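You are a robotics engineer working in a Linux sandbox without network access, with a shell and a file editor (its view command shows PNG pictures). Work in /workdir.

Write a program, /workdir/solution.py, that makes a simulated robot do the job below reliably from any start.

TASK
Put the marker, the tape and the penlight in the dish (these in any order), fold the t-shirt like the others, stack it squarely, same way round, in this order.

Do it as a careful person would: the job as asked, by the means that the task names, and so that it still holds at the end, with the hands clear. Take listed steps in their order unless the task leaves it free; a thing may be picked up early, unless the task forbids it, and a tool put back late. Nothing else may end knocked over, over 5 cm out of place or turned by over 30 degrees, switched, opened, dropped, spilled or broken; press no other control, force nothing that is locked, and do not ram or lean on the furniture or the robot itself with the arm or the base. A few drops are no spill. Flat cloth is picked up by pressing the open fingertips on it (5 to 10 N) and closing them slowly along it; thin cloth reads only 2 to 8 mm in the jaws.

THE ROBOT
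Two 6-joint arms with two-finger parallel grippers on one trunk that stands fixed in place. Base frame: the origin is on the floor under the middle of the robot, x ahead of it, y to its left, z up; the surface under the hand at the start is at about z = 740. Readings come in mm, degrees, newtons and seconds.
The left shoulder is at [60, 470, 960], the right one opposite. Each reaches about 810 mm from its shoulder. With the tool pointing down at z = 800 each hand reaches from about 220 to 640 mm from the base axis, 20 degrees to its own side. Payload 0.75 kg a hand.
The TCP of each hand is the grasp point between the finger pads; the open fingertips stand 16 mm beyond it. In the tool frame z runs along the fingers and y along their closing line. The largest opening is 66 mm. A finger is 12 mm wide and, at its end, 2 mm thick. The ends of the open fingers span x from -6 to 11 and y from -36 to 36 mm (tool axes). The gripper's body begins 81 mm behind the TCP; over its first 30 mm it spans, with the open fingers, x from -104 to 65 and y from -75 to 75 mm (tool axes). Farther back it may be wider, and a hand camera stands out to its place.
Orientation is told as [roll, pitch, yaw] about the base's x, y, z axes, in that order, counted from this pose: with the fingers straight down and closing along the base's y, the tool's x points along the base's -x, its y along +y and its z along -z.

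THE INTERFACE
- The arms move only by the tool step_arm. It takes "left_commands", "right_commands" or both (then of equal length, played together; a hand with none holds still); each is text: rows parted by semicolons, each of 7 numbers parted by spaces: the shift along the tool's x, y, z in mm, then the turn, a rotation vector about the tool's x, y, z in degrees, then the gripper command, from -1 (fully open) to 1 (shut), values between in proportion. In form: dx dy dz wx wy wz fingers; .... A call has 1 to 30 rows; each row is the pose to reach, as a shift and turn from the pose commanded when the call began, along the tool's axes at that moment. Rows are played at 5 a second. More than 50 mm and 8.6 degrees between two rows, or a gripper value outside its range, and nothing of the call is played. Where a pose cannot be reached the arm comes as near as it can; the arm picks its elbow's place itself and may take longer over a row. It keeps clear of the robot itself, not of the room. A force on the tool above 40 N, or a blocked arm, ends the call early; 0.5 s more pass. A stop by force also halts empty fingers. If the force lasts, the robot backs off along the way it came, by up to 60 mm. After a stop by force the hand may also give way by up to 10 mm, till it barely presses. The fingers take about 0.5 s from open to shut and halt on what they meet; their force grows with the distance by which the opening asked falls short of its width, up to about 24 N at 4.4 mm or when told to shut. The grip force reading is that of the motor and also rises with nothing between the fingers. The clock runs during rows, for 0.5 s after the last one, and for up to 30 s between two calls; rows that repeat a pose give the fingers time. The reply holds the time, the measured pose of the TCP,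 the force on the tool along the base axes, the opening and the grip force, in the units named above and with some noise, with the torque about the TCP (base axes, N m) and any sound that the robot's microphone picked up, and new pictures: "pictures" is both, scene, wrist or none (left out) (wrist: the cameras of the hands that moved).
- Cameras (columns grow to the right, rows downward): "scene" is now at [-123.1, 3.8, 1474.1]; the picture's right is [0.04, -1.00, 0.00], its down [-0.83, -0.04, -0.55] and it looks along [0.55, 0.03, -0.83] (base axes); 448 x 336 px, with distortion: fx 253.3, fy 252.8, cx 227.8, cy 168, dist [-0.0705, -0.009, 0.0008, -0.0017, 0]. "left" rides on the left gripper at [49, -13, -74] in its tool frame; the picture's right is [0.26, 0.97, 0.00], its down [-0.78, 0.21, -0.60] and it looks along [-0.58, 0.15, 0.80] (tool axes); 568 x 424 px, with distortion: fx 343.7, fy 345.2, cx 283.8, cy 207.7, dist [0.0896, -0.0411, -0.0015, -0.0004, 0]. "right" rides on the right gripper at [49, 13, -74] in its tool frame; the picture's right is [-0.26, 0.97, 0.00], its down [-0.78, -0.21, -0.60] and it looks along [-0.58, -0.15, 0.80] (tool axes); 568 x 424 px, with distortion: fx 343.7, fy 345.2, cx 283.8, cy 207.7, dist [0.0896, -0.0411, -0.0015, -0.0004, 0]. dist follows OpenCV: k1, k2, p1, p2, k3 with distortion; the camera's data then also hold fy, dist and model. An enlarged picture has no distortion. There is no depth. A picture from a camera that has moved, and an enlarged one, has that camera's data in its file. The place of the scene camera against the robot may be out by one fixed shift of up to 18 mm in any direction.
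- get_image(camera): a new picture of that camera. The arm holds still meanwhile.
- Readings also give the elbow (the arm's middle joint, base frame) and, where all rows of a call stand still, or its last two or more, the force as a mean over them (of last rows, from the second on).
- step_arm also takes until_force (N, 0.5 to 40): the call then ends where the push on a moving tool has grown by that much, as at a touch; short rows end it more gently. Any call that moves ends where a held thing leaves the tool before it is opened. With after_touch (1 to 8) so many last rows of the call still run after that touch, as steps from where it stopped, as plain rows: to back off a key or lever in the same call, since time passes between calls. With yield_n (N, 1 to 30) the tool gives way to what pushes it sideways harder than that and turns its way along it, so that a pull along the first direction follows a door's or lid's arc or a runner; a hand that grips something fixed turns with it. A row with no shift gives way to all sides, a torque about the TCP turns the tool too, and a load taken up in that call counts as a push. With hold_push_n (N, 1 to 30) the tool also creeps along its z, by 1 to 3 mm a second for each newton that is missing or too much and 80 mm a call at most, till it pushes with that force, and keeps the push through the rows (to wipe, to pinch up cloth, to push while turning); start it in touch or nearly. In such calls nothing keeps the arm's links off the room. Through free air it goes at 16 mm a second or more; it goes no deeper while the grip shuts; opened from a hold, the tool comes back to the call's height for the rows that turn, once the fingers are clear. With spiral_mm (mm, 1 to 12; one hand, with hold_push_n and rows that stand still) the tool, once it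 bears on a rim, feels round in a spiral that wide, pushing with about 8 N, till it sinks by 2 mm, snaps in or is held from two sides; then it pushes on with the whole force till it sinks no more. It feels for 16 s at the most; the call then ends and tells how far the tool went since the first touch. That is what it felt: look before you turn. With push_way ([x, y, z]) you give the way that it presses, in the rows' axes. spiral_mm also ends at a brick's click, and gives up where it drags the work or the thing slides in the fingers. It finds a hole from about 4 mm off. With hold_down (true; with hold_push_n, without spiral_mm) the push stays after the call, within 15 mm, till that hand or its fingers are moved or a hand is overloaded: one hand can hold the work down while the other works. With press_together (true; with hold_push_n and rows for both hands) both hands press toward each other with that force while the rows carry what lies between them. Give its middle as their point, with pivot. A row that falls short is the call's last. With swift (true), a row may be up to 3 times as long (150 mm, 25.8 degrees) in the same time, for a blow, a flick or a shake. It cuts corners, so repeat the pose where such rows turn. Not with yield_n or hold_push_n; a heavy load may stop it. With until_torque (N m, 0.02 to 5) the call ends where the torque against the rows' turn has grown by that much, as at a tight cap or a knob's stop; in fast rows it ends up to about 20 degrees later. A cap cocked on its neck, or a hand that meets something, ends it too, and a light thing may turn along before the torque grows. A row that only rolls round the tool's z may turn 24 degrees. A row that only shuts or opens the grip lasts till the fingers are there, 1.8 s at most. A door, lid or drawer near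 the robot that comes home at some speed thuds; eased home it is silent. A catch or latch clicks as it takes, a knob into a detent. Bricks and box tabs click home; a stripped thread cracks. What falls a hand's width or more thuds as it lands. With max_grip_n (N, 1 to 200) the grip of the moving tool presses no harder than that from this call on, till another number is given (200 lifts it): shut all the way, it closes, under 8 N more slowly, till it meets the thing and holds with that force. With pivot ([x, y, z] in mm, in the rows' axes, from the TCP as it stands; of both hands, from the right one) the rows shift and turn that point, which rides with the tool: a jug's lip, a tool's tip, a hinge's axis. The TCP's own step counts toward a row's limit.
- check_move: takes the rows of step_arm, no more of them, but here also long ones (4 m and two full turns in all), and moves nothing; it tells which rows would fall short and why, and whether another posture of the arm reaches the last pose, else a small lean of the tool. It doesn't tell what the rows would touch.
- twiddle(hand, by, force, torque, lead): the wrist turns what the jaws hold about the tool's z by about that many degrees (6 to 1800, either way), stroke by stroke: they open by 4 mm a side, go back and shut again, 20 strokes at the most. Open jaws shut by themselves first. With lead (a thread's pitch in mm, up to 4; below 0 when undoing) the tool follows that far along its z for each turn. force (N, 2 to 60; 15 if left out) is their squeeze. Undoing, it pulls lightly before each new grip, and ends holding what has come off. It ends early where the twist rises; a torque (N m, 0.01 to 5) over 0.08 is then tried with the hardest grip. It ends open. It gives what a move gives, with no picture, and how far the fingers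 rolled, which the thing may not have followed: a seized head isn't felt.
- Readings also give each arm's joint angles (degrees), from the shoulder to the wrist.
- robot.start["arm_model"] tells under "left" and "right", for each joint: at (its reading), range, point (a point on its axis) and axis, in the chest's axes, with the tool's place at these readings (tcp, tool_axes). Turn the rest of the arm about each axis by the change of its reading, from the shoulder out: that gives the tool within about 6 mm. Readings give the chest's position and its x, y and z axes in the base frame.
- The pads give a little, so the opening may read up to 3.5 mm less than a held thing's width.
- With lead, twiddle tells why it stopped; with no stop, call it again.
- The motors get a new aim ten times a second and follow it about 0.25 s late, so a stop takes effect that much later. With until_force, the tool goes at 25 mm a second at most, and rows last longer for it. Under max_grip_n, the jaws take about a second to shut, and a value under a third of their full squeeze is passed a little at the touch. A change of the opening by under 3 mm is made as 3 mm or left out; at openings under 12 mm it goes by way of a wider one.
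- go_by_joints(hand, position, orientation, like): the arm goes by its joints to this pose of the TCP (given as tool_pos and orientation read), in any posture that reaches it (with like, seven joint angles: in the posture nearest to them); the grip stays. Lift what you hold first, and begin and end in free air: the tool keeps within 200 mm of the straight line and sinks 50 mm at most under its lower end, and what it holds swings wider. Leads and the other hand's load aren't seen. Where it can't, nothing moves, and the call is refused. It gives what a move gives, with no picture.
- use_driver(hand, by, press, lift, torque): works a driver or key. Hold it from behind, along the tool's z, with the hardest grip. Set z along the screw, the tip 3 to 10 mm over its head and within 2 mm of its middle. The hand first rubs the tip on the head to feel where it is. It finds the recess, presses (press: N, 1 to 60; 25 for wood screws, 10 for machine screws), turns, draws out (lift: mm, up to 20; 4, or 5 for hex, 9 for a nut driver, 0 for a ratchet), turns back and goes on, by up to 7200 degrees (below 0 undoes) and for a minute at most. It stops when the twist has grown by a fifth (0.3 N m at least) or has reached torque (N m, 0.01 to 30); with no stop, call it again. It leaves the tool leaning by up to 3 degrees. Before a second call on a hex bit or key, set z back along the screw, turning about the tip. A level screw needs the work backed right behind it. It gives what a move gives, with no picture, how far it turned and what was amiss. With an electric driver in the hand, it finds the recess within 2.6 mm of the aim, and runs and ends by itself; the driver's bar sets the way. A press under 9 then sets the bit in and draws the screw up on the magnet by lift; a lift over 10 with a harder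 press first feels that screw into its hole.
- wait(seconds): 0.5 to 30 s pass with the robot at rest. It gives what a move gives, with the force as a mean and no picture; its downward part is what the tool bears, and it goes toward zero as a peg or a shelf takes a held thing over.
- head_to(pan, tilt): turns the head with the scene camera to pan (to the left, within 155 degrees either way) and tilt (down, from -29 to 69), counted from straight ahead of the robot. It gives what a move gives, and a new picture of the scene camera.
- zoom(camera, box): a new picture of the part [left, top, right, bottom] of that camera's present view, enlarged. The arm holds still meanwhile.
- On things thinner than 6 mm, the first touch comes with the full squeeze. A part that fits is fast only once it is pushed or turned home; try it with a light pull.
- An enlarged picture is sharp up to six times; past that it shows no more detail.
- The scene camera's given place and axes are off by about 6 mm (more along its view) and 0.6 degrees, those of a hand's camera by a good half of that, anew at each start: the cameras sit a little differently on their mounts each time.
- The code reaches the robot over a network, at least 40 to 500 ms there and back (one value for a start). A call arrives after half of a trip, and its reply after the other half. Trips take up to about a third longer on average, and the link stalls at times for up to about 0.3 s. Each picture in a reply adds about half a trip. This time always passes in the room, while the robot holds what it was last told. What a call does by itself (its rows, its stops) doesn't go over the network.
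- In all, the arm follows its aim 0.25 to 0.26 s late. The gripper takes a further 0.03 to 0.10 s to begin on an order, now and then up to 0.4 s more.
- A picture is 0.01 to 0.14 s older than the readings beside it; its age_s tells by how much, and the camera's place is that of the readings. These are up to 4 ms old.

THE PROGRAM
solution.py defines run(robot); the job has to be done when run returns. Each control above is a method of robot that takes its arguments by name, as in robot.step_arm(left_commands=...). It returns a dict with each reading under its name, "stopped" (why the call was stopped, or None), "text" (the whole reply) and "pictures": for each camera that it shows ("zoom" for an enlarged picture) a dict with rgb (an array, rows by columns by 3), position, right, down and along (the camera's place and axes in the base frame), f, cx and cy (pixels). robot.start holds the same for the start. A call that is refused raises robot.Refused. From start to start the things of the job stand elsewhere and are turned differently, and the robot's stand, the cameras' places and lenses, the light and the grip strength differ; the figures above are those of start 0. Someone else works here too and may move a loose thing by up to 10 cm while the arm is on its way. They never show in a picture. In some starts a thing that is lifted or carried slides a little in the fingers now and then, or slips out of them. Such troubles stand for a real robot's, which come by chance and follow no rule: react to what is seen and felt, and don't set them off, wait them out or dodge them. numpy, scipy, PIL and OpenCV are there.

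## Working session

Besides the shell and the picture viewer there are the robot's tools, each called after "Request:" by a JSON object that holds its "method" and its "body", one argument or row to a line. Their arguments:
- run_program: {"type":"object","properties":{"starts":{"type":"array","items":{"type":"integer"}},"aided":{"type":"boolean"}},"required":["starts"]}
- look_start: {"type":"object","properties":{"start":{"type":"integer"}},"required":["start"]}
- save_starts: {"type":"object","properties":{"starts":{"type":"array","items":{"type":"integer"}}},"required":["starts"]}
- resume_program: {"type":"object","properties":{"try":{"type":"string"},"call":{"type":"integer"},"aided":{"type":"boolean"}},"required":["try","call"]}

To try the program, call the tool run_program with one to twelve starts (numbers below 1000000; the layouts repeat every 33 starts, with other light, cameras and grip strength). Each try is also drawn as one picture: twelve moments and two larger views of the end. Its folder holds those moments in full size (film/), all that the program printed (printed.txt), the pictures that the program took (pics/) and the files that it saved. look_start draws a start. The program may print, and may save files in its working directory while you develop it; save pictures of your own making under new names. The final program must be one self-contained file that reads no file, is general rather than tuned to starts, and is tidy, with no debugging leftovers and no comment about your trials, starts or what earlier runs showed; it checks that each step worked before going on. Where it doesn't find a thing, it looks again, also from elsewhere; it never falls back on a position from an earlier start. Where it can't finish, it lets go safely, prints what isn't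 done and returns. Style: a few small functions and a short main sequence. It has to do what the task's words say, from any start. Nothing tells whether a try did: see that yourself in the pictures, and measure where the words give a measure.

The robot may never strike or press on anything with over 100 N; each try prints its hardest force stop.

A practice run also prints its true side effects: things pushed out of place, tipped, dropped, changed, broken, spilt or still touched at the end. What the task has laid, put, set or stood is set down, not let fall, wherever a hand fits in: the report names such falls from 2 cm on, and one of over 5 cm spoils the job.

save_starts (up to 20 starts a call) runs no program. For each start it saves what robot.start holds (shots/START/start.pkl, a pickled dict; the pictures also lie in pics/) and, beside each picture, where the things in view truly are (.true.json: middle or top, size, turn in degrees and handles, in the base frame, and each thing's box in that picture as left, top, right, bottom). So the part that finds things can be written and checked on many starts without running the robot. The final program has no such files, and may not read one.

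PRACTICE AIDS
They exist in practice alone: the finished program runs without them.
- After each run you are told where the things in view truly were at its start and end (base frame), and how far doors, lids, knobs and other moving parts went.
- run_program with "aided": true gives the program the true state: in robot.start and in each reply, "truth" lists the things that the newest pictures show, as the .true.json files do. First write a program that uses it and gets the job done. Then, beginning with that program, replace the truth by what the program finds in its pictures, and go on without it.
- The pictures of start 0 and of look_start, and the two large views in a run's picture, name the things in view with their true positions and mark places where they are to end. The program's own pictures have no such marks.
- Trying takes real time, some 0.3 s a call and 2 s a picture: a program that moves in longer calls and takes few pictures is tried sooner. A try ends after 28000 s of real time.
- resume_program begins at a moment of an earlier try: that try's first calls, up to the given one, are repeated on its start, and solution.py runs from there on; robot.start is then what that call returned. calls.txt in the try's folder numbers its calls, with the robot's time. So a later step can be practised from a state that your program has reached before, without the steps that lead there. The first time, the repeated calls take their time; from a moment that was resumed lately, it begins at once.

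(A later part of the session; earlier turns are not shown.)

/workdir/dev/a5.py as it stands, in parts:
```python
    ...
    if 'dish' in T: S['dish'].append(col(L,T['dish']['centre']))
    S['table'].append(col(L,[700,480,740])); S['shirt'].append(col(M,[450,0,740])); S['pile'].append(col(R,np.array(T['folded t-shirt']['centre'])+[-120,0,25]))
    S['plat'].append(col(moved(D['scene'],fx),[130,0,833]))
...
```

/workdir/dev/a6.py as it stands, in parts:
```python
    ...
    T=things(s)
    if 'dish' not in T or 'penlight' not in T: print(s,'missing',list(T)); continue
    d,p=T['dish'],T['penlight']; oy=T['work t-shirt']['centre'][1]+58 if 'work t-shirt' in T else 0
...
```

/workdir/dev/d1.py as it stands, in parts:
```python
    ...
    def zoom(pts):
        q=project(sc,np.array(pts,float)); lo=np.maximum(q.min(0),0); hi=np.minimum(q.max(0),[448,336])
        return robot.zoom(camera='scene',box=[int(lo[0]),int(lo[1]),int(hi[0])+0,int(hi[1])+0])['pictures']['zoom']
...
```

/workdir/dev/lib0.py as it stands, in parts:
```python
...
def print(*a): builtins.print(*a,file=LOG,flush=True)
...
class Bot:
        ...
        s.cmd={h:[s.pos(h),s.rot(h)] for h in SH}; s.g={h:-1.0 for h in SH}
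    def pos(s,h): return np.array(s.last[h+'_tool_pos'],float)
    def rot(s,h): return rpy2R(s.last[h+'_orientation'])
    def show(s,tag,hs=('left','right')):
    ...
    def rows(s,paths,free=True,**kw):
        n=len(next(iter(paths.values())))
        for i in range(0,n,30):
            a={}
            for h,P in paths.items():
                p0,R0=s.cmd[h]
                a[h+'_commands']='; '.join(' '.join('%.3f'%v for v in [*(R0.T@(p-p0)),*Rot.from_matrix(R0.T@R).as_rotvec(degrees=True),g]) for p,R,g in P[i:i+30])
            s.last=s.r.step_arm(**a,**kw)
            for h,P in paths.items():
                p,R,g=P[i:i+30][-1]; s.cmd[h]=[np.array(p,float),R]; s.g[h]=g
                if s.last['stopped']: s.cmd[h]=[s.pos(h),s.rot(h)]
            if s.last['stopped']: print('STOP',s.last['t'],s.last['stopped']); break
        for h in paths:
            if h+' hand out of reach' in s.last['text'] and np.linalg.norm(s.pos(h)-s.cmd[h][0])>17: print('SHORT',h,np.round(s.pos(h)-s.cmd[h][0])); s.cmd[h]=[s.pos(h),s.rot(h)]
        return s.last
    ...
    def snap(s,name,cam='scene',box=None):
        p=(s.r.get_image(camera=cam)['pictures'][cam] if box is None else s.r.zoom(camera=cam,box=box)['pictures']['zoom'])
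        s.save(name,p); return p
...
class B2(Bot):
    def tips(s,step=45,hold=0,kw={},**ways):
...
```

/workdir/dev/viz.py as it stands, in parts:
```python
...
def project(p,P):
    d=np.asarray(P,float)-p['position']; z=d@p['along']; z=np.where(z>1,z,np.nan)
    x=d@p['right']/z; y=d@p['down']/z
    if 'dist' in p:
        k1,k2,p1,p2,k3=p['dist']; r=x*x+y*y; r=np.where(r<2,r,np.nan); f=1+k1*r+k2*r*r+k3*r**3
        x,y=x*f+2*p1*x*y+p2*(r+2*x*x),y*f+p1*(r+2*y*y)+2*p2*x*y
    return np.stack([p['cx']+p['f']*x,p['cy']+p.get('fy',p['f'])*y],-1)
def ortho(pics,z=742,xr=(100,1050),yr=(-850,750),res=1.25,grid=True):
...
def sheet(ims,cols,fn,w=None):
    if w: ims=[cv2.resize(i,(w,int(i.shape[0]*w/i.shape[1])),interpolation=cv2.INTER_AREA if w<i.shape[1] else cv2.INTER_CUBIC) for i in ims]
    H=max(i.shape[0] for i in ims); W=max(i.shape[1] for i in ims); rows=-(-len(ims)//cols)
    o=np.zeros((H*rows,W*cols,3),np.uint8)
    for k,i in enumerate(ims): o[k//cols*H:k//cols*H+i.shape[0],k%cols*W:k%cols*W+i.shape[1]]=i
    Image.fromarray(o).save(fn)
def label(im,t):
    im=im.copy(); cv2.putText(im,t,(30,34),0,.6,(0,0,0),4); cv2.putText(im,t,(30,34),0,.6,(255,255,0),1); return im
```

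View /workdir/dev/out/b.png

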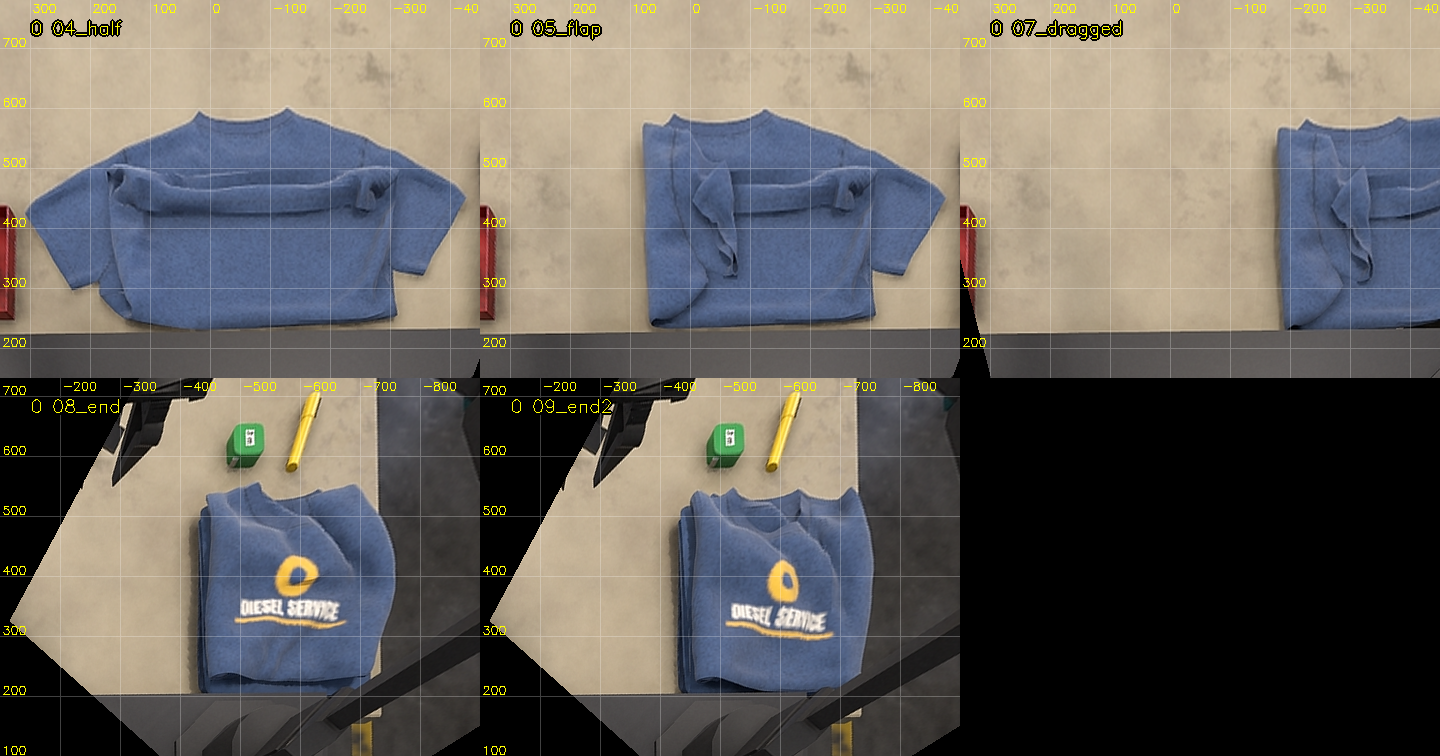

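```bash
mkdir -p /workdir/dev/src; cd /workdir/dev/src; cat > a_base.py <<'E'
"""Puts the marker, the tape and the penlight in the dish, folds the t-shirt and stacks it.

The t-shirt lies face down. Its hem is folded up to the shoulders and its left side is folded in;
it is then drawn up to the pile and its right side is folded by turning it over onto the pile,
which leaves it face up with the collar on the far side. Lengths are in mm, angles in degrees.
"""
import math
from collections import namedtuple

import cv2
import numpy as np
from scipy.optimize import least_squares
from scipy.spatial.transform import Rotation

TABLE = 740.0
SIDE = {'left': 1, 'right': -1}
DOWN = np.diag([-1.0, 1.0, -1.0])      # tool axes with the fingers straight down
TIP = np.array([2.5, 0.0, 16.0])       # middle of the fingertips in the tool frame
TIP_EDGE = np.array([6.0, 0.0, 0.0])   # from there to the corner that the head sees
OPEN, SHUT = 66.0, 0.0
ARM_LENGTH = 585.0                     # from the shoulder to the wrist, nearly stretched
TRUNK_CLEARANCE = 262.0                # nearer than this x the hand has to lean back

# Hue range (OpenCV) and least saturation; length, width and height.
COLOURS = {'dish': (-8, 5, 120), 'penlight': (7, 15, 120), 'marker': (18, 32, 125),
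           'tape': (45, 85, 60), 'cloth': (98, 125, 48)}
SIZES = {'dish': (170, 140, 30), 'penlight': (96, 30, 19), 'marker': (127, 19, 20), 'tape': (55, 52, 26)}
# Places in the dish: along it, across it, and the turn against it.
SLOTS = {'tape': (45, 3, 0), 'penlight': (-24, 39, 0), 'marker': (0, -41, 0)}

Thing = namedtuple('Thing', 'centre yaw')


class Failed(Exception):
    """A step could not be done."""


# ---------------------------------------------------------------- geometry

def heading(angle):
    return np.array([math.cos(math.radians(angle)), math.sin(math.radians(angle))])


def bearing(vector):
    return math.degrees(math.atan2(vector[1], vector[0]))


def nearest_turn(angle, wanted, period=180):
    return (angle - wanted + period / 2) % period - period / 2 + wanted


def at(xy, z):
    return np.array([xy[0], xy[1], z], float)


def leaned(axes, lean, toward):
    """The tool tilted so that its fingers point by `lean` toward the bearing `toward`."""
    return Rotation.from_rotvec(lean * at(heading(toward - 90), 0), degrees=True).as_matrix() @ axes


def tool(yaw, lean=0, toward=0):
    """Tool axes with the fingers closing across the bearing `yaw`."""
    return leaned(Rotation.from_euler('z', yaw, degrees=True).as_matrix() @ DOWN, lean, toward)


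def shoulder(hand):
    return np.array([60.0, 470.0 * SIDE[hand], 960.0])


def outward(hand, point):
    return bearing(point[:2] - shoulder(hand)[:2])


def stretch(hand, tip, axes):
    return np.linalg.norm(tip - 200 * axes[:, 2] - shoulder(hand))


def reaching(hand, tip, axes, toward=None):
    """The axes, tilted outward no more than it takes to reach the point."""
    toward = outward(hand, tip) if toward is None else toward
    for lean in range(80):
        if stretch(hand, tip, leaned(axes, lean, toward)) <= ARM_LENGTH:
            return leaned(axes, lean, toward)
    return leaned(axes, 45, toward)


def level(hand, tip, yaw):
    """Axes that close across `yaw` with both fingertips at one height, wherever that can be."""
    yaw = nearest_turn(yaw, outward(hand, tip))
    back = np.clip((TRUNK_CLEARANCE + 20 - tip[0]) * 0.3, 0, 18)
    return reaching(hand, tip, tool(yaw, back, 180), yaw)


def lowest(axes, opening):
    """How far the lowest corner of the fingertips stands under their middle."""
    return 8.5 * abs(axes[2, 0]) + (opening / 2 + 2) * abs(axes[2, 1])


class Frame:
    """A t-shirt's axes on the table: d runs from the neck to the hem, w to the left."""

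    def __init__(self, neck, yaw):
        self.neck, self.yaw = np.array(neck, float), yaw
        self.up, self.left = heading(yaw), heading(yaw + 90)

    def __call__(self, d, w, z=TABLE):
        return at(self.neck - d * self.up + w * self.left, z)

    def measure(self, points):
        offset = np.asarray(points)[..., :2] - self.neck
        return -offset @ self.up, offset @ self.left


# ---------------------------------------------------------------- arms

class Arms:
    """Moves the fingertips through way points (tip, axes, opening); None keeps a value."""

    def __init__(self, robot):
        self.robot, self.reply = robot, robot.start
        self.aim = {hand: (self.tip(hand), self.axes(hand), OPEN) for hand in SIDE}

    def axes(self, hand):
        return Rotation.from_euler('xyz', self.reply[hand + '_orientation'], degrees=True).as_matrix() @ DOWN

    def tip(self, hand):
        return np.array(self.reply[hand + '_tool_pos']) + self.axes(hand) @ TIP

    def width(self, hand):
        return self.reply[hand + '_width']

    def move(self, ways, step=47, hold=0):
        """Returns whether the way was played to its end."""
        poses = {hand: [self.aim[hand]] for hand in ways}
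        for goals in zip(*ways.values()):
            legs = {}
            for hand, goal in zip(ways, goals):
                begin = poses[hand][-1]
                end = [b if g is None else g for b, g in zip(begin, (*goal, None, None))]
                legs[hand] = begin, end, Rotation.from_matrix(begin[1].T @ end[1]).as_rotvec()
            count = math.ceil(max(max(np.linalg.norm(end[0] - begin[0]) / step, np.linalg.norm(turn) / 0.14, 1)
                                  for begin, end, turn in legs.values()))
            for hand, (begin, end, turn) in legs.items():
                poses[hand] += [(begin[0] + f * (end[0] - begin[0]),
                                 begin[1] @ Rotation.from_rotvec(f * turn).as_matrix(),
                                 begin[2] + f * (end[2] - begin[2])) for f in np.linspace(0, 1, count + 1)[1:]]
        poses = {hand: rows[1:] + rows[-1:] * hold for hand, rows in poses.items()}
        count = len(next(iter(poses.values())))
        return all(self.play({hand: rows[i:i + 30] for hand, rows in poses.items()}) for i in range(0, count, 30))

    def play(self, poses):
        commands = {}
        for hand, rows in poses.items():
            tip0, axes0, _ = self.aim[hand]
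            commands[hand + '_commands'] = '; '.join(' '.join('%.3f' % value for value in (
                *(axes0.T @ (tip - axes @ TIP - tip0) + TIP),
                *Rotation.from_matrix(axes0.T @ axes).as_rotvec(degrees=True),
                1 - 2 * opening / OPEN)) for tip, axes, opening in rows)
        self.reply = self.robot.step_arm(**commands)
        stopped, fell_short = self.reply['stopped'], 'out of reach' in self.reply['text']
        if stopped or fell_short: note('STOP', self.reply['t'], stopped, [l[:170] for l in self.reply['text'].split('\n') if 'out of reach' in l], {h: np.round(self.tip(h) - poses[h][-1][0]) for h in poses})  # dev
        for hand, rows in poses.items():
            self.aim[hand] = rows[-1]
            if stopped or (fell_short and np.linalg.norm(self.tip(hand) - rows[-1][0]) > 15):
                self.aim[hand] = (self.tip(hand), self.axes(hand), rows[-1][2])
        return not stopped

    def approach(self, tips, step=14):
        """Goes the rest of the way from where the soft joints have really got to."""
        return self.move({hand: [(self.aim[hand][0] + tip - self.tip(hand),)] for hand, tip in tips.items()}, step, 1)

    def shift(self, hands, *offsets, step=47):
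        return self.move({hand: [(self.aim[hand][0] + offset,) for offset in offsets] for hand in hands}, step)

    def grip(self, hands, opening):
        return self.move({hand: [(None, None, opening)] for hand in hands}, hold=1)

    def park(self, hands=SIDE):
        """Raises the hands and takes them out of the head's view."""
        ways = {}
        for hand in hands:
            tip, axes, _ = self.aim[hand]
            above = at(tip, max(tip[2], 900))
            ways[hand] = [(above, reaching(hand, above, axes)), (at((330, 660 * SIDE[hand]), 1070), tool(0))]
        self.move(ways)


# ---------------------------------------------------------------- eyes

def project(picture, points):
    offset = np.asarray(points, float) - picture['position']
    depth = offset @ picture['along']
    return np.stack([picture['cx'] + picture['f'] * (offset @ picture['right']) / depth,
                     picture['cy'] + picture['f'] * (offset @ picture['down']) / depth], -1)


def on_plane(picture, pixels, z):
    slopes = (np.reshape(pixels, (-1, 2)) - [picture['cx'], picture['cy']]) / picture['f']
    rays = slopes @ np.array([picture['right'], picture['down']]) + picture['along']
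    return (picture['position'] + rays * (z - picture['position'][2]) / rays[:, 2:])[:, :2].astype(np.float32)


def corrected(picture, error):
    """The picture with its camera shifted by error[:3] and turned by error[3:]."""
    turn = Rotation.from_rotvec(error[3:], degrees=True)
    return {**picture, 'position': picture['position'] + error[:3],
            **{axis: turn.apply(picture[axis]) for axis in ('right', 'down', 'along')}}


def patches(mask):
    """Outlines of a mask's patches, the largest first."""
    mask = cv2.morphologyEx(mask.astype(np.uint8), cv2.MORPH_OPEN, np.ones((3, 3), np.uint8))
    outlines = cv2.findContours(mask, cv2.RETR_EXTERNAL, cv2.CHAIN_APPROX_NONE)[0]
    return sorted((o for o in outlines if cv2.contourArea(o) > 30), key=cv2.contourArea, reverse=True)


def coloured(picture, name):
    hsv = cv2.cvtColor(cv2.GaussianBlur(picture['rgb'], (0, 0), 0.8), cv2.COLOR_RGB2HSV).astype(int)
    low, high, saturation = COLOURS[name]
    return patches(((hsv[..., 0] - low) % 180 <= high - low) & (hsv[..., 1] >= saturation) & (hsv[..., 2] > 40))


def footprint(picture, outline, base, height):
    """What a block stands on: the overlap of its outline as cast on its bottom and on its top."""
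    area, overlap = cv2.intersectConvexConvex(*(
        cv2.convexHull(on_plane(picture, outline, base + part * height)) for part in (0.12, 0.88)))
    if area < 150:
        return None
    centre, sides, yaw = cv2.minAreaRect(overlap)
    return Thing(np.array(centre), yaw if sides[0] >= sides[1] else yaw + 90), np.array(sorted(sides)[::-1])


def spot_thing(picture, name, base=TABLE):
    """The patch of the thing's colour that has its size, if there is one."""
    *sides, height = SIZES[name]
    slack = 9 + 0.12 * np.array(sides)
    prints = filter(None, (footprint(picture, outline, base, height) for outline in coloured(picture, name)))
    misfit, thing = min(((max(abs(size - sides) / slack), thing) for thing, size in prints),
                        key=lambda pair: pair[0], default=(2, None))
    return thing if misfit < 1 else None


def spot_fingertip(picture, tip, axes):
    """The pixel where the dark, shut fingers end."""
    rgb = cv2.GaussianBlur(picture['rgb'], (0, 0), 1).astype(int)
    expected = project(picture, tip)
    along = expected - project(picture, tip - 30 * axes[:, 2])
    along /= np.linalg.norm(along)
    scale = picture['f'] / np.linalg.norm(tip - picture['position'])
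    offset = (np.dstack(np.indices(rgb.shape[:2])[::-1]) - expected) / scale
    window = np.linalg.norm(offset, axis=2) < 45
    dark = (rgb.max(2) < 0.55 * np.percentile(rgb.max(2), 60)) & (np.ptp(rgb, axis=2) < 18)
    outlines = patches(dark & window)
    if not outlines:
        return None
    pixels = outlines[0][:, 0]
    return pixels[pixels @ along > (pixels @ along).max() - 2].mean(0)


class Eyes:
    """Enlarged pictures of the head camera, with its place corrected against the fingertips."""

    def __init__(self, robot):
        self.robot, self.error = robot, np.zeros(6)
        self.view = robot.head_to(pan=-8, tilt=50)['pictures']['scene']

    def look(self, centre, radius):
        """A picture of what lies within `radius` (one number, or along x and y) of a point."""
        corners = [np.array(centre) + at(np.array([a, b]) * radius, 0) for a in (-1, 1) for b in (-1, 1)]
        pixels = project(self.view, corners)
        size = self.view['rgb'].shape[1::-1]
        box = [*np.clip(pixels.min(0), 0, size), *np.clip(pixels.max(0), 0, size)]
        picture = self.robot.zoom(camera='scene', box=[int(edge) for edge in box])
        if 'truth' in picture: TRUTH.update({t['name']: t for t in picture['truth'] if 'centre' in t and t['name'] != 'folded t-shirt'})  # dev
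        self.last = corrected(picture['pictures']['zoom'], self.error); return self.last  # dev
        return corrected(picture['pictures']['zoom'], self.error)

    def calibrate(self, arms):
        sightings = []

        def misses(error):
            return np.array([(project(corrected(picture, error), tip) - pixel) * 900 / picture['f']
                             for picture, tip, pixel in sightings])

        for places in (((520, 330, 805), (390, -580, 830)), ((540, 120, 815), (540, -290, 810)),
                       ((340, 80, 815), (330, -200, 815)), ((340, 300, 810), (440, -220, 815))):
            arms.move({hand: [(np.add(place, (0, 0, 40)), tool(0), SHUT), (np.array(place, float),)]
                       for hand, place in zip(SIDE, places)}, hold=1)
            for hand in SIDE:
                tip = arms.tip(hand) + arms.axes(hand) @ TIP_EDGE
                picture = self.look(tip, 70)
                pixel = spot_fingertip(picture, tip, arms.axes(hand))
                if pixel is not None:
                    sightings.append((picture, tip, pixel))
        if len(sightings) < 4:
            raise Failed('the head camera does not see the fingertips')
        self.error = least_squares(lambda e: np.r_[misses(e).ravel() / 2, e[:3] / 12, e[3:] / 0.5],
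                                   np.zeros(6), loss='soft_l1').x
        note('calib', np.round(self.error, 1), np.round(misses(self.error)).tolist())  # dev
        if np.median(np.linalg.norm(misses(self.error), axis=1)) > 8:
            raise Failed('the head camera and the arms disagree')

    def search(self, name, near=None):
        """Looks for a thing where it was last, then part by part over the table."""
        parts = [(x, y, TABLE) for y in (380, -330, 20, -620) for x in (370, 680)]
        for centre in ([at(near, TABLE)] if near is not None else []) + parts:
            thing = spot_thing(self.look(centre, (230, 260)), name)
            if thing:
                return thing
        return None
E
cat > b_items.py <<'E'


# ---------------------------------------------------------------- the dish and the small things

def find(arms, eyes, name, near=None):
    """Finds a thing; if it doesn't show, looks again with the hands out of the way, then elsewhere."""
    thing = spot_thing(eyes.look(at(near, TABLE), 170), name) if near is not None else None
    if not thing:
        arms.park()
        thing = eyes.search(name, near)
    if not thing:
        arms.move({hand: [(at((420, 620 * side), 1180),)] for hand, side in SIDE.items()})
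        thing = eyes.search(name, near)
    if not thing:
        raise Failed('the %s is nowhere to be seen' % name)
    return thing


def dish_axes(dish):
    """The bearing of the dish's length (to the left), and unit vectors along and across it."""
    yaw = nearest_turn(dish.yaw, 90)
    return yaw, heading(yaw), heading(yaw - 90)


def slide_dish(arms, eyes, dish, goal_y):
    """Slides the dish sideways with the open fingertips against its left wall."""
    for _ in range(3):
        yaw, along, _ = dish_axes(dish)
        way = goal_y - dish.centre[1]
        if abs(way) < 18:
            return dish
        contact, slack = (62, -25) if way > 0 else (100, 25)
        start = dish.centre + (contact + slack) * along
        end = dish.centre + contact * along + (0, way)
        axes = level('left', at(start, TABLE), yaw)
        arms.move({'left': [(at(start, 850), axes, OPEN)]})
        seen = spot_thing(eyes.look(at(dish.centre, TABLE), 170), 'dish')
        if seen and np.linalg.norm(seen.centre - dish.centre) > 15:
            dish = seen
            continue
        arms.move({'left': [(at(start, 790),)]})
        arms.approach({'left': at(start, TABLE + 14)})
        if arms.tip('left')[2] < TABLE + 24:
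            arms.shift(['left'], at(end - start, 0), at(end - start + slack / 2 * along, 0), step=20)
        arms.shift(['left'], (0, 0, 130))
        dish = find(arms, eyes, 'dish', dish.centre + (0, way))
        note('dish', np.round(dish.centre), round(dish.yaw), goal_y, TRUTH.get('dish', {}).get('centre'))  # dev
    if abs(goal_y - dish.centre[1]) > 30:
        raise Failed('the dish could not be slid')
    return dish


def holds(arms, hand, name):
    return abs(arms.width(hand) - SIZES[name][1]) < 8


def pick(arms, eyes, hand, name, thing, base):
    """Takes a thing from above, after a last look at it. Returns whether the hand holds it."""
    _, width, height = SIZES[name]
    for _ in range(3):
        yaw = nearest_turn(thing.yaw, 0, 90) if name == 'tape' else thing.yaw
        axes = level(hand, at(thing.centre, base), yaw)
        opening = min(width + 20, OPEN)
        arms.move({hand: [(at(thing.centre, base + 125), axes, opening), (at(thing.centre, base + 105),)]})
        seen = spot_thing(eyes.look(at(thing.centre, base), 150), name, base)
        note('pick', hand, name, np.round(thing.centre), round(thing.yaw), seen and (np.round(seen.centre), round(seen.yaw)), {k: TRUTH.get(name, {}).get(k) for k in ('centre', 'yaw')}); keep('pick_' + name, eyes.last)  # dev
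        if not seen:
            return False
        turned = nearest_turn(seen.yaw - thing.yaw, 0, 90 if name == 'tape' else 180)
        moved, thing = np.linalg.norm(seen.centre - thing.centre), seen
        if moved < 15 and abs(turned) < 8:
            break
    arms.move({hand: [(at(thing.centre, base + height + 14),)]})
    arms.approach({hand: at(thing.centre, base + height + 8)})
    goal = at(thing.centre, base + 2 + lowest(axes, opening))
    arms.approach({hand: goal})
    note(' down', np.round(arms.tip(hand) - goal, 1))  # dev
    if arms.tip(hand)[2] > goal[2] + 8:
        arms.shift([hand], (0, 0, 100))
        return False
    arms.grip([hand], SHUT)
    lifted = holds(arms, hand, name) and arms.shift([hand], (0, 0, 55), step=30) and holds(arms, hand, name)
    note(' lifted', lifted, arms.width(hand))  # dev
    if not lifted:
        arms.grip([hand], opening)
        arms.shift([hand], (0, 0, 90))
    return lifted


def set_down(arms, hand, name, place, base):
    """Carries the held thing low over the table and sets it down. Returns whether it got there."""
    axes = level(hand, at(place.centre, base), place.yaw)
    carried = arms.move({hand: [(at(place.centre, TABLE + 62), axes), (at(place.centre, base + 42),)]}, step=35)
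    carried = carried and holds(arms, hand, name)
    if carried:
        arms.approach({hand: at(place.centre, base + 36)})
        goal = at(place.centre, base + 1 + lowest(axes, SIZES[name][1]))
        arms.approach({hand: goal})
        note(' set', np.round(place.centre), round(place.yaw), np.round(arms.tip(hand) - goal, 1), arms.width(hand))  # dev
    arms.grip([hand], min(SIZES[name][1] + 11, OPEN))
    arms.shift([hand], (0, 0, 35), step=18)
    arms.shift([hand], (0, 0, 85))
    return carried


def in_dish(picture, name, dish):
    """Whether a good part of the thing shows within the dish's walls, and none of it outside."""
    _, along, across = dish_axes(dish)
    length, width, height = SIZES[name]
    for outline in coloured(picture, name):
        points = on_plane(picture, outline, TABLE + 4 + 0.8 * height)
        extent = abs((points - dish.centre) @ np.c_[along, across]).max(0)
        if cv2.contourArea(cv2.convexHull(points)) > 0.3 * length * width and all(extent < np.array(SIZES['dish'][:2]) / 2 + 4):
            return True
    return False


def put_in_dish(arms, eyes, name, thing, dish, relay):
    """Only the left hand reaches the dish: the right one passes things by way of the relay spot."""
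    base = TABLE
    for _ in range(7):
        hand = 'left' if thing.centre[1] > -60 else 'right'
        near = thing.centre
        if pick(arms, eyes, hand, name, thing, base):
            if hand == 'left':
                dish = spot_thing(eyes.look(at(dish.centre, TABLE), 190), 'dish') or dish
                yaw, along, across = dish_axes(dish)
                a, b, turn = SLOTS[name]
                place = Thing(dish.centre + a * along + b * across, yaw + turn)
            else:
                place = Thing(relay.centre, relay.yaw + (90 if name == 'tape' else 0))
            base = TABLE + 4
            set_down(arms, hand, name, place, base)
            near = arms.tip(hand)[:2]
        if hand == 'right':
            arms.move({hand: [(at((380, -420), 960), tool(0))]})
        dish = find(arms, eyes, 'dish', dish.centre)
        if in_dish(eyes.look(at(dish.centre, TABLE), 130), name, dish):
            keep('in_' + name, eyes.last)  # dev
            return dish
        thing = find(arms, eyes, name, near)
    raise Failed('the %s could not be put in the dish' % name)


def relay_spot(picture):
    """The smoothest place that both hands reach, and the bearing of the cloth's folds there."""
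    x, y = np.meshgrid(np.arange(200, 560, 2.0), np.arange(-180, 180, 2.0), indexing='ij')
    pixels = project(picture, np.dstack([x, y, np.full_like(x, TABLE + 5)])).astype(np.float32)
    grey = cv2.remap(cv2.cvtColor(picture['rgb'], cv2.COLOR_RGB2GRAY), pixels, None, cv2.INTER_LINEAR)
    dx, dy = np.gradient(cv2.GaussianBlur(np.log(grey + 5.0), (0, 0), 1.5))
    roughness = cv2.GaussianBlur(np.hypot(dx, dy), (0, 0), 9)
    shared = (x > 285) & (np.hypot(x - 60, abs(y) + 470) < ARM_LENGTH + 10)
    best = np.unravel_index(np.argmin(np.where(shared, roughness, np.inf)), x.shape)
    around = np.hypot(x - x[best] - 30, y - y[best]) < 70
    across = bearing((np.sum((dx * dx - dy * dy)[around]), np.sum(2 * (dx * dy)[around]))) / 2
    return Thing(np.array([x[best], y[best]]), across + 90)
E
cat > dev_head.py <<'E'
import pickle, time, builtins
LOG = open('log.txt', 'w'); TRUTH = {}; COUNT = [0]; T0 = time.time(); K = {}
def note(*a): builtins.print('[%4d]' % (time.time() - T0), *a, file=LOG, flush=True)
def keep(name, pic):
    pickle.dump(pic, open('%02d_%s.pkl' % (COUNT[0], name), 'wb')); COUNT[0] += 1
E
cd ..; cat > t1.py <<'E'
import sys,pickle
exec(open('src/a_base.py').read()); exec(open('src/b_items.py').read())
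from viz import ortho,sheet,label
ims=[]
for s in (2,3,4,6,7,12,13,17,20,23,28,29):
    D=pickle.load(open(f'../runs/012_start{s}/data.pkl','rb')); T={t['name']:t for t in D['truth'] if 'centre' in t}
    S=[]
    for i,(h,p,R,pic) in enumerate(D['tips']):
        tip=p+R@(TIP+TIP_EDGE); q=spot_fingertip(pic,tip,R)
        if q is not None and i!=3: S.append((pic,tip,q))
    ms=lambda e:np.array([(project(corrected(p,e),t)-q)*900/p['f'] for p,t,q in S])
    e=least_squares(lambda e: np.r_[ms(e).ravel()/2,e[:3]/12,e[3:]/.5],np.zeros(6),loss='soft_l1').x
    pickle.dump(e,open(f'out/fix{s}.pkl','wb'))
    o=[]
    for n,k in (('marker','R'),('tape','R'),('penlight','L'),('dish','L')):
        t=spot_thing(corrected(D[k],e),n); o.append(None if t is None or n not in T else np.round(t.centre-T[n]['centre'][:2]).astype(int).tolist())
    M=corrected(D['M'],e); r=relay_spot(M)
    print(s,np.round(np.linalg.norm(ms(e),axis=1)),o,r)
    im=ortho([M],z=745,xr=(150,650),yr=(-250,250),res=1.6,grid=False); f=lambda p:(int((250-p[1])/1.6),int((650-p[0])/1.6))
    cv2.line(im,f(r.centre-63*heading(r.yaw)),f(r.centre+63*heading(r.yaw)),(255,255,0),2); cv2.circle(im,f(r.centre),16,(0,255,0)); ims.append(label(im,str(s)))
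sheet(ims,6,'out/b.png')
E
python3 t1.py
```

```text
2 [ 3.  3.  3. 49.  2. 21.  5.] [[0, -1], [0, 1], [3, 4], None] Thing(centre=array([406.,  14.]), yaw=108.80527741648731)
3 [0. 1. 3. 7. 1. 6. 4.] [[-2, 0], [-1, 1], [-2, -6], [-1, -6]] Thing(centre=array([406.,  14.]), yaw=108.44230567413567)
4 [1. 2. 1. 1. 1. 1. 3.] [[-2, 0], [-1, 1], [-3, 0], [-2, -1]] Thing(centre=array([338.,  56.]), yaw=108.68041768543708)
6 [1. 1. 1. 2. 1. 3. 1.] [[-1, 2], [0, 1], [-2, 2], [4, 4]] Thing(centre=array([418.,  -2.]), yaw=106.89299555340338)
7 [ 1.  2.  1. 14.  2.  3. 27.] [[4, 3], [0, 3], [-1, 4], [4, 5]] Thing(centre=array([424.,   0.]), yaw=107.64194750432894)
12 [ 2.  3.  1.  0.  1.  1. 41.] [[0, 3], [0, 3], [0, 1], [1, 3]] Thing(centre=array([314., -68.]), yaw=105.67273890031714)
13 [ 2.  1.  2. 11.  3.  3. 43.] [[-1, 4], [-1, 4], [-4, 1], [0, 4]] Thing(centre=array([312., -68.]), yaw=105.53692210681719)
17 [ 1.  2.  1.  0.  1.  2. 10.] [[1, -1], [-1, 2], [-3, 2], None] Thing(centre=array([418.,  -2.]), yaw=107.14174538596906)
20 [8. 3. 2. 1. 1. 1. 4.] [[1, 3], [-2, 2], [-4, -1], [0, -2]] Thing(centre=array([404., -14.]), yaw=107.33944536558928)
23 [5. 0. 3. 9. 0. 0. 1.] [[-2, -1], [-1, 0], [-2, -6], [3, -7]] Thing(centre=array([416.,  -2.]), yaw=106.76613178794827)
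28 [8. 2. 2. 2. 3. 1. 2.] [[0, 0], [1, 0], [-5, -4], [-3, -4]] Thing(centre=array([338.,  56.]), yaw=109.22252135209575)
29 [0. 1. 1. 1. 0. 1. 2.] [[-1, 1], [0, 1], [-1, 2], [-2, 1]] Thing(centre=array([418.,   0.]), yaw=107.52519993190276)
```

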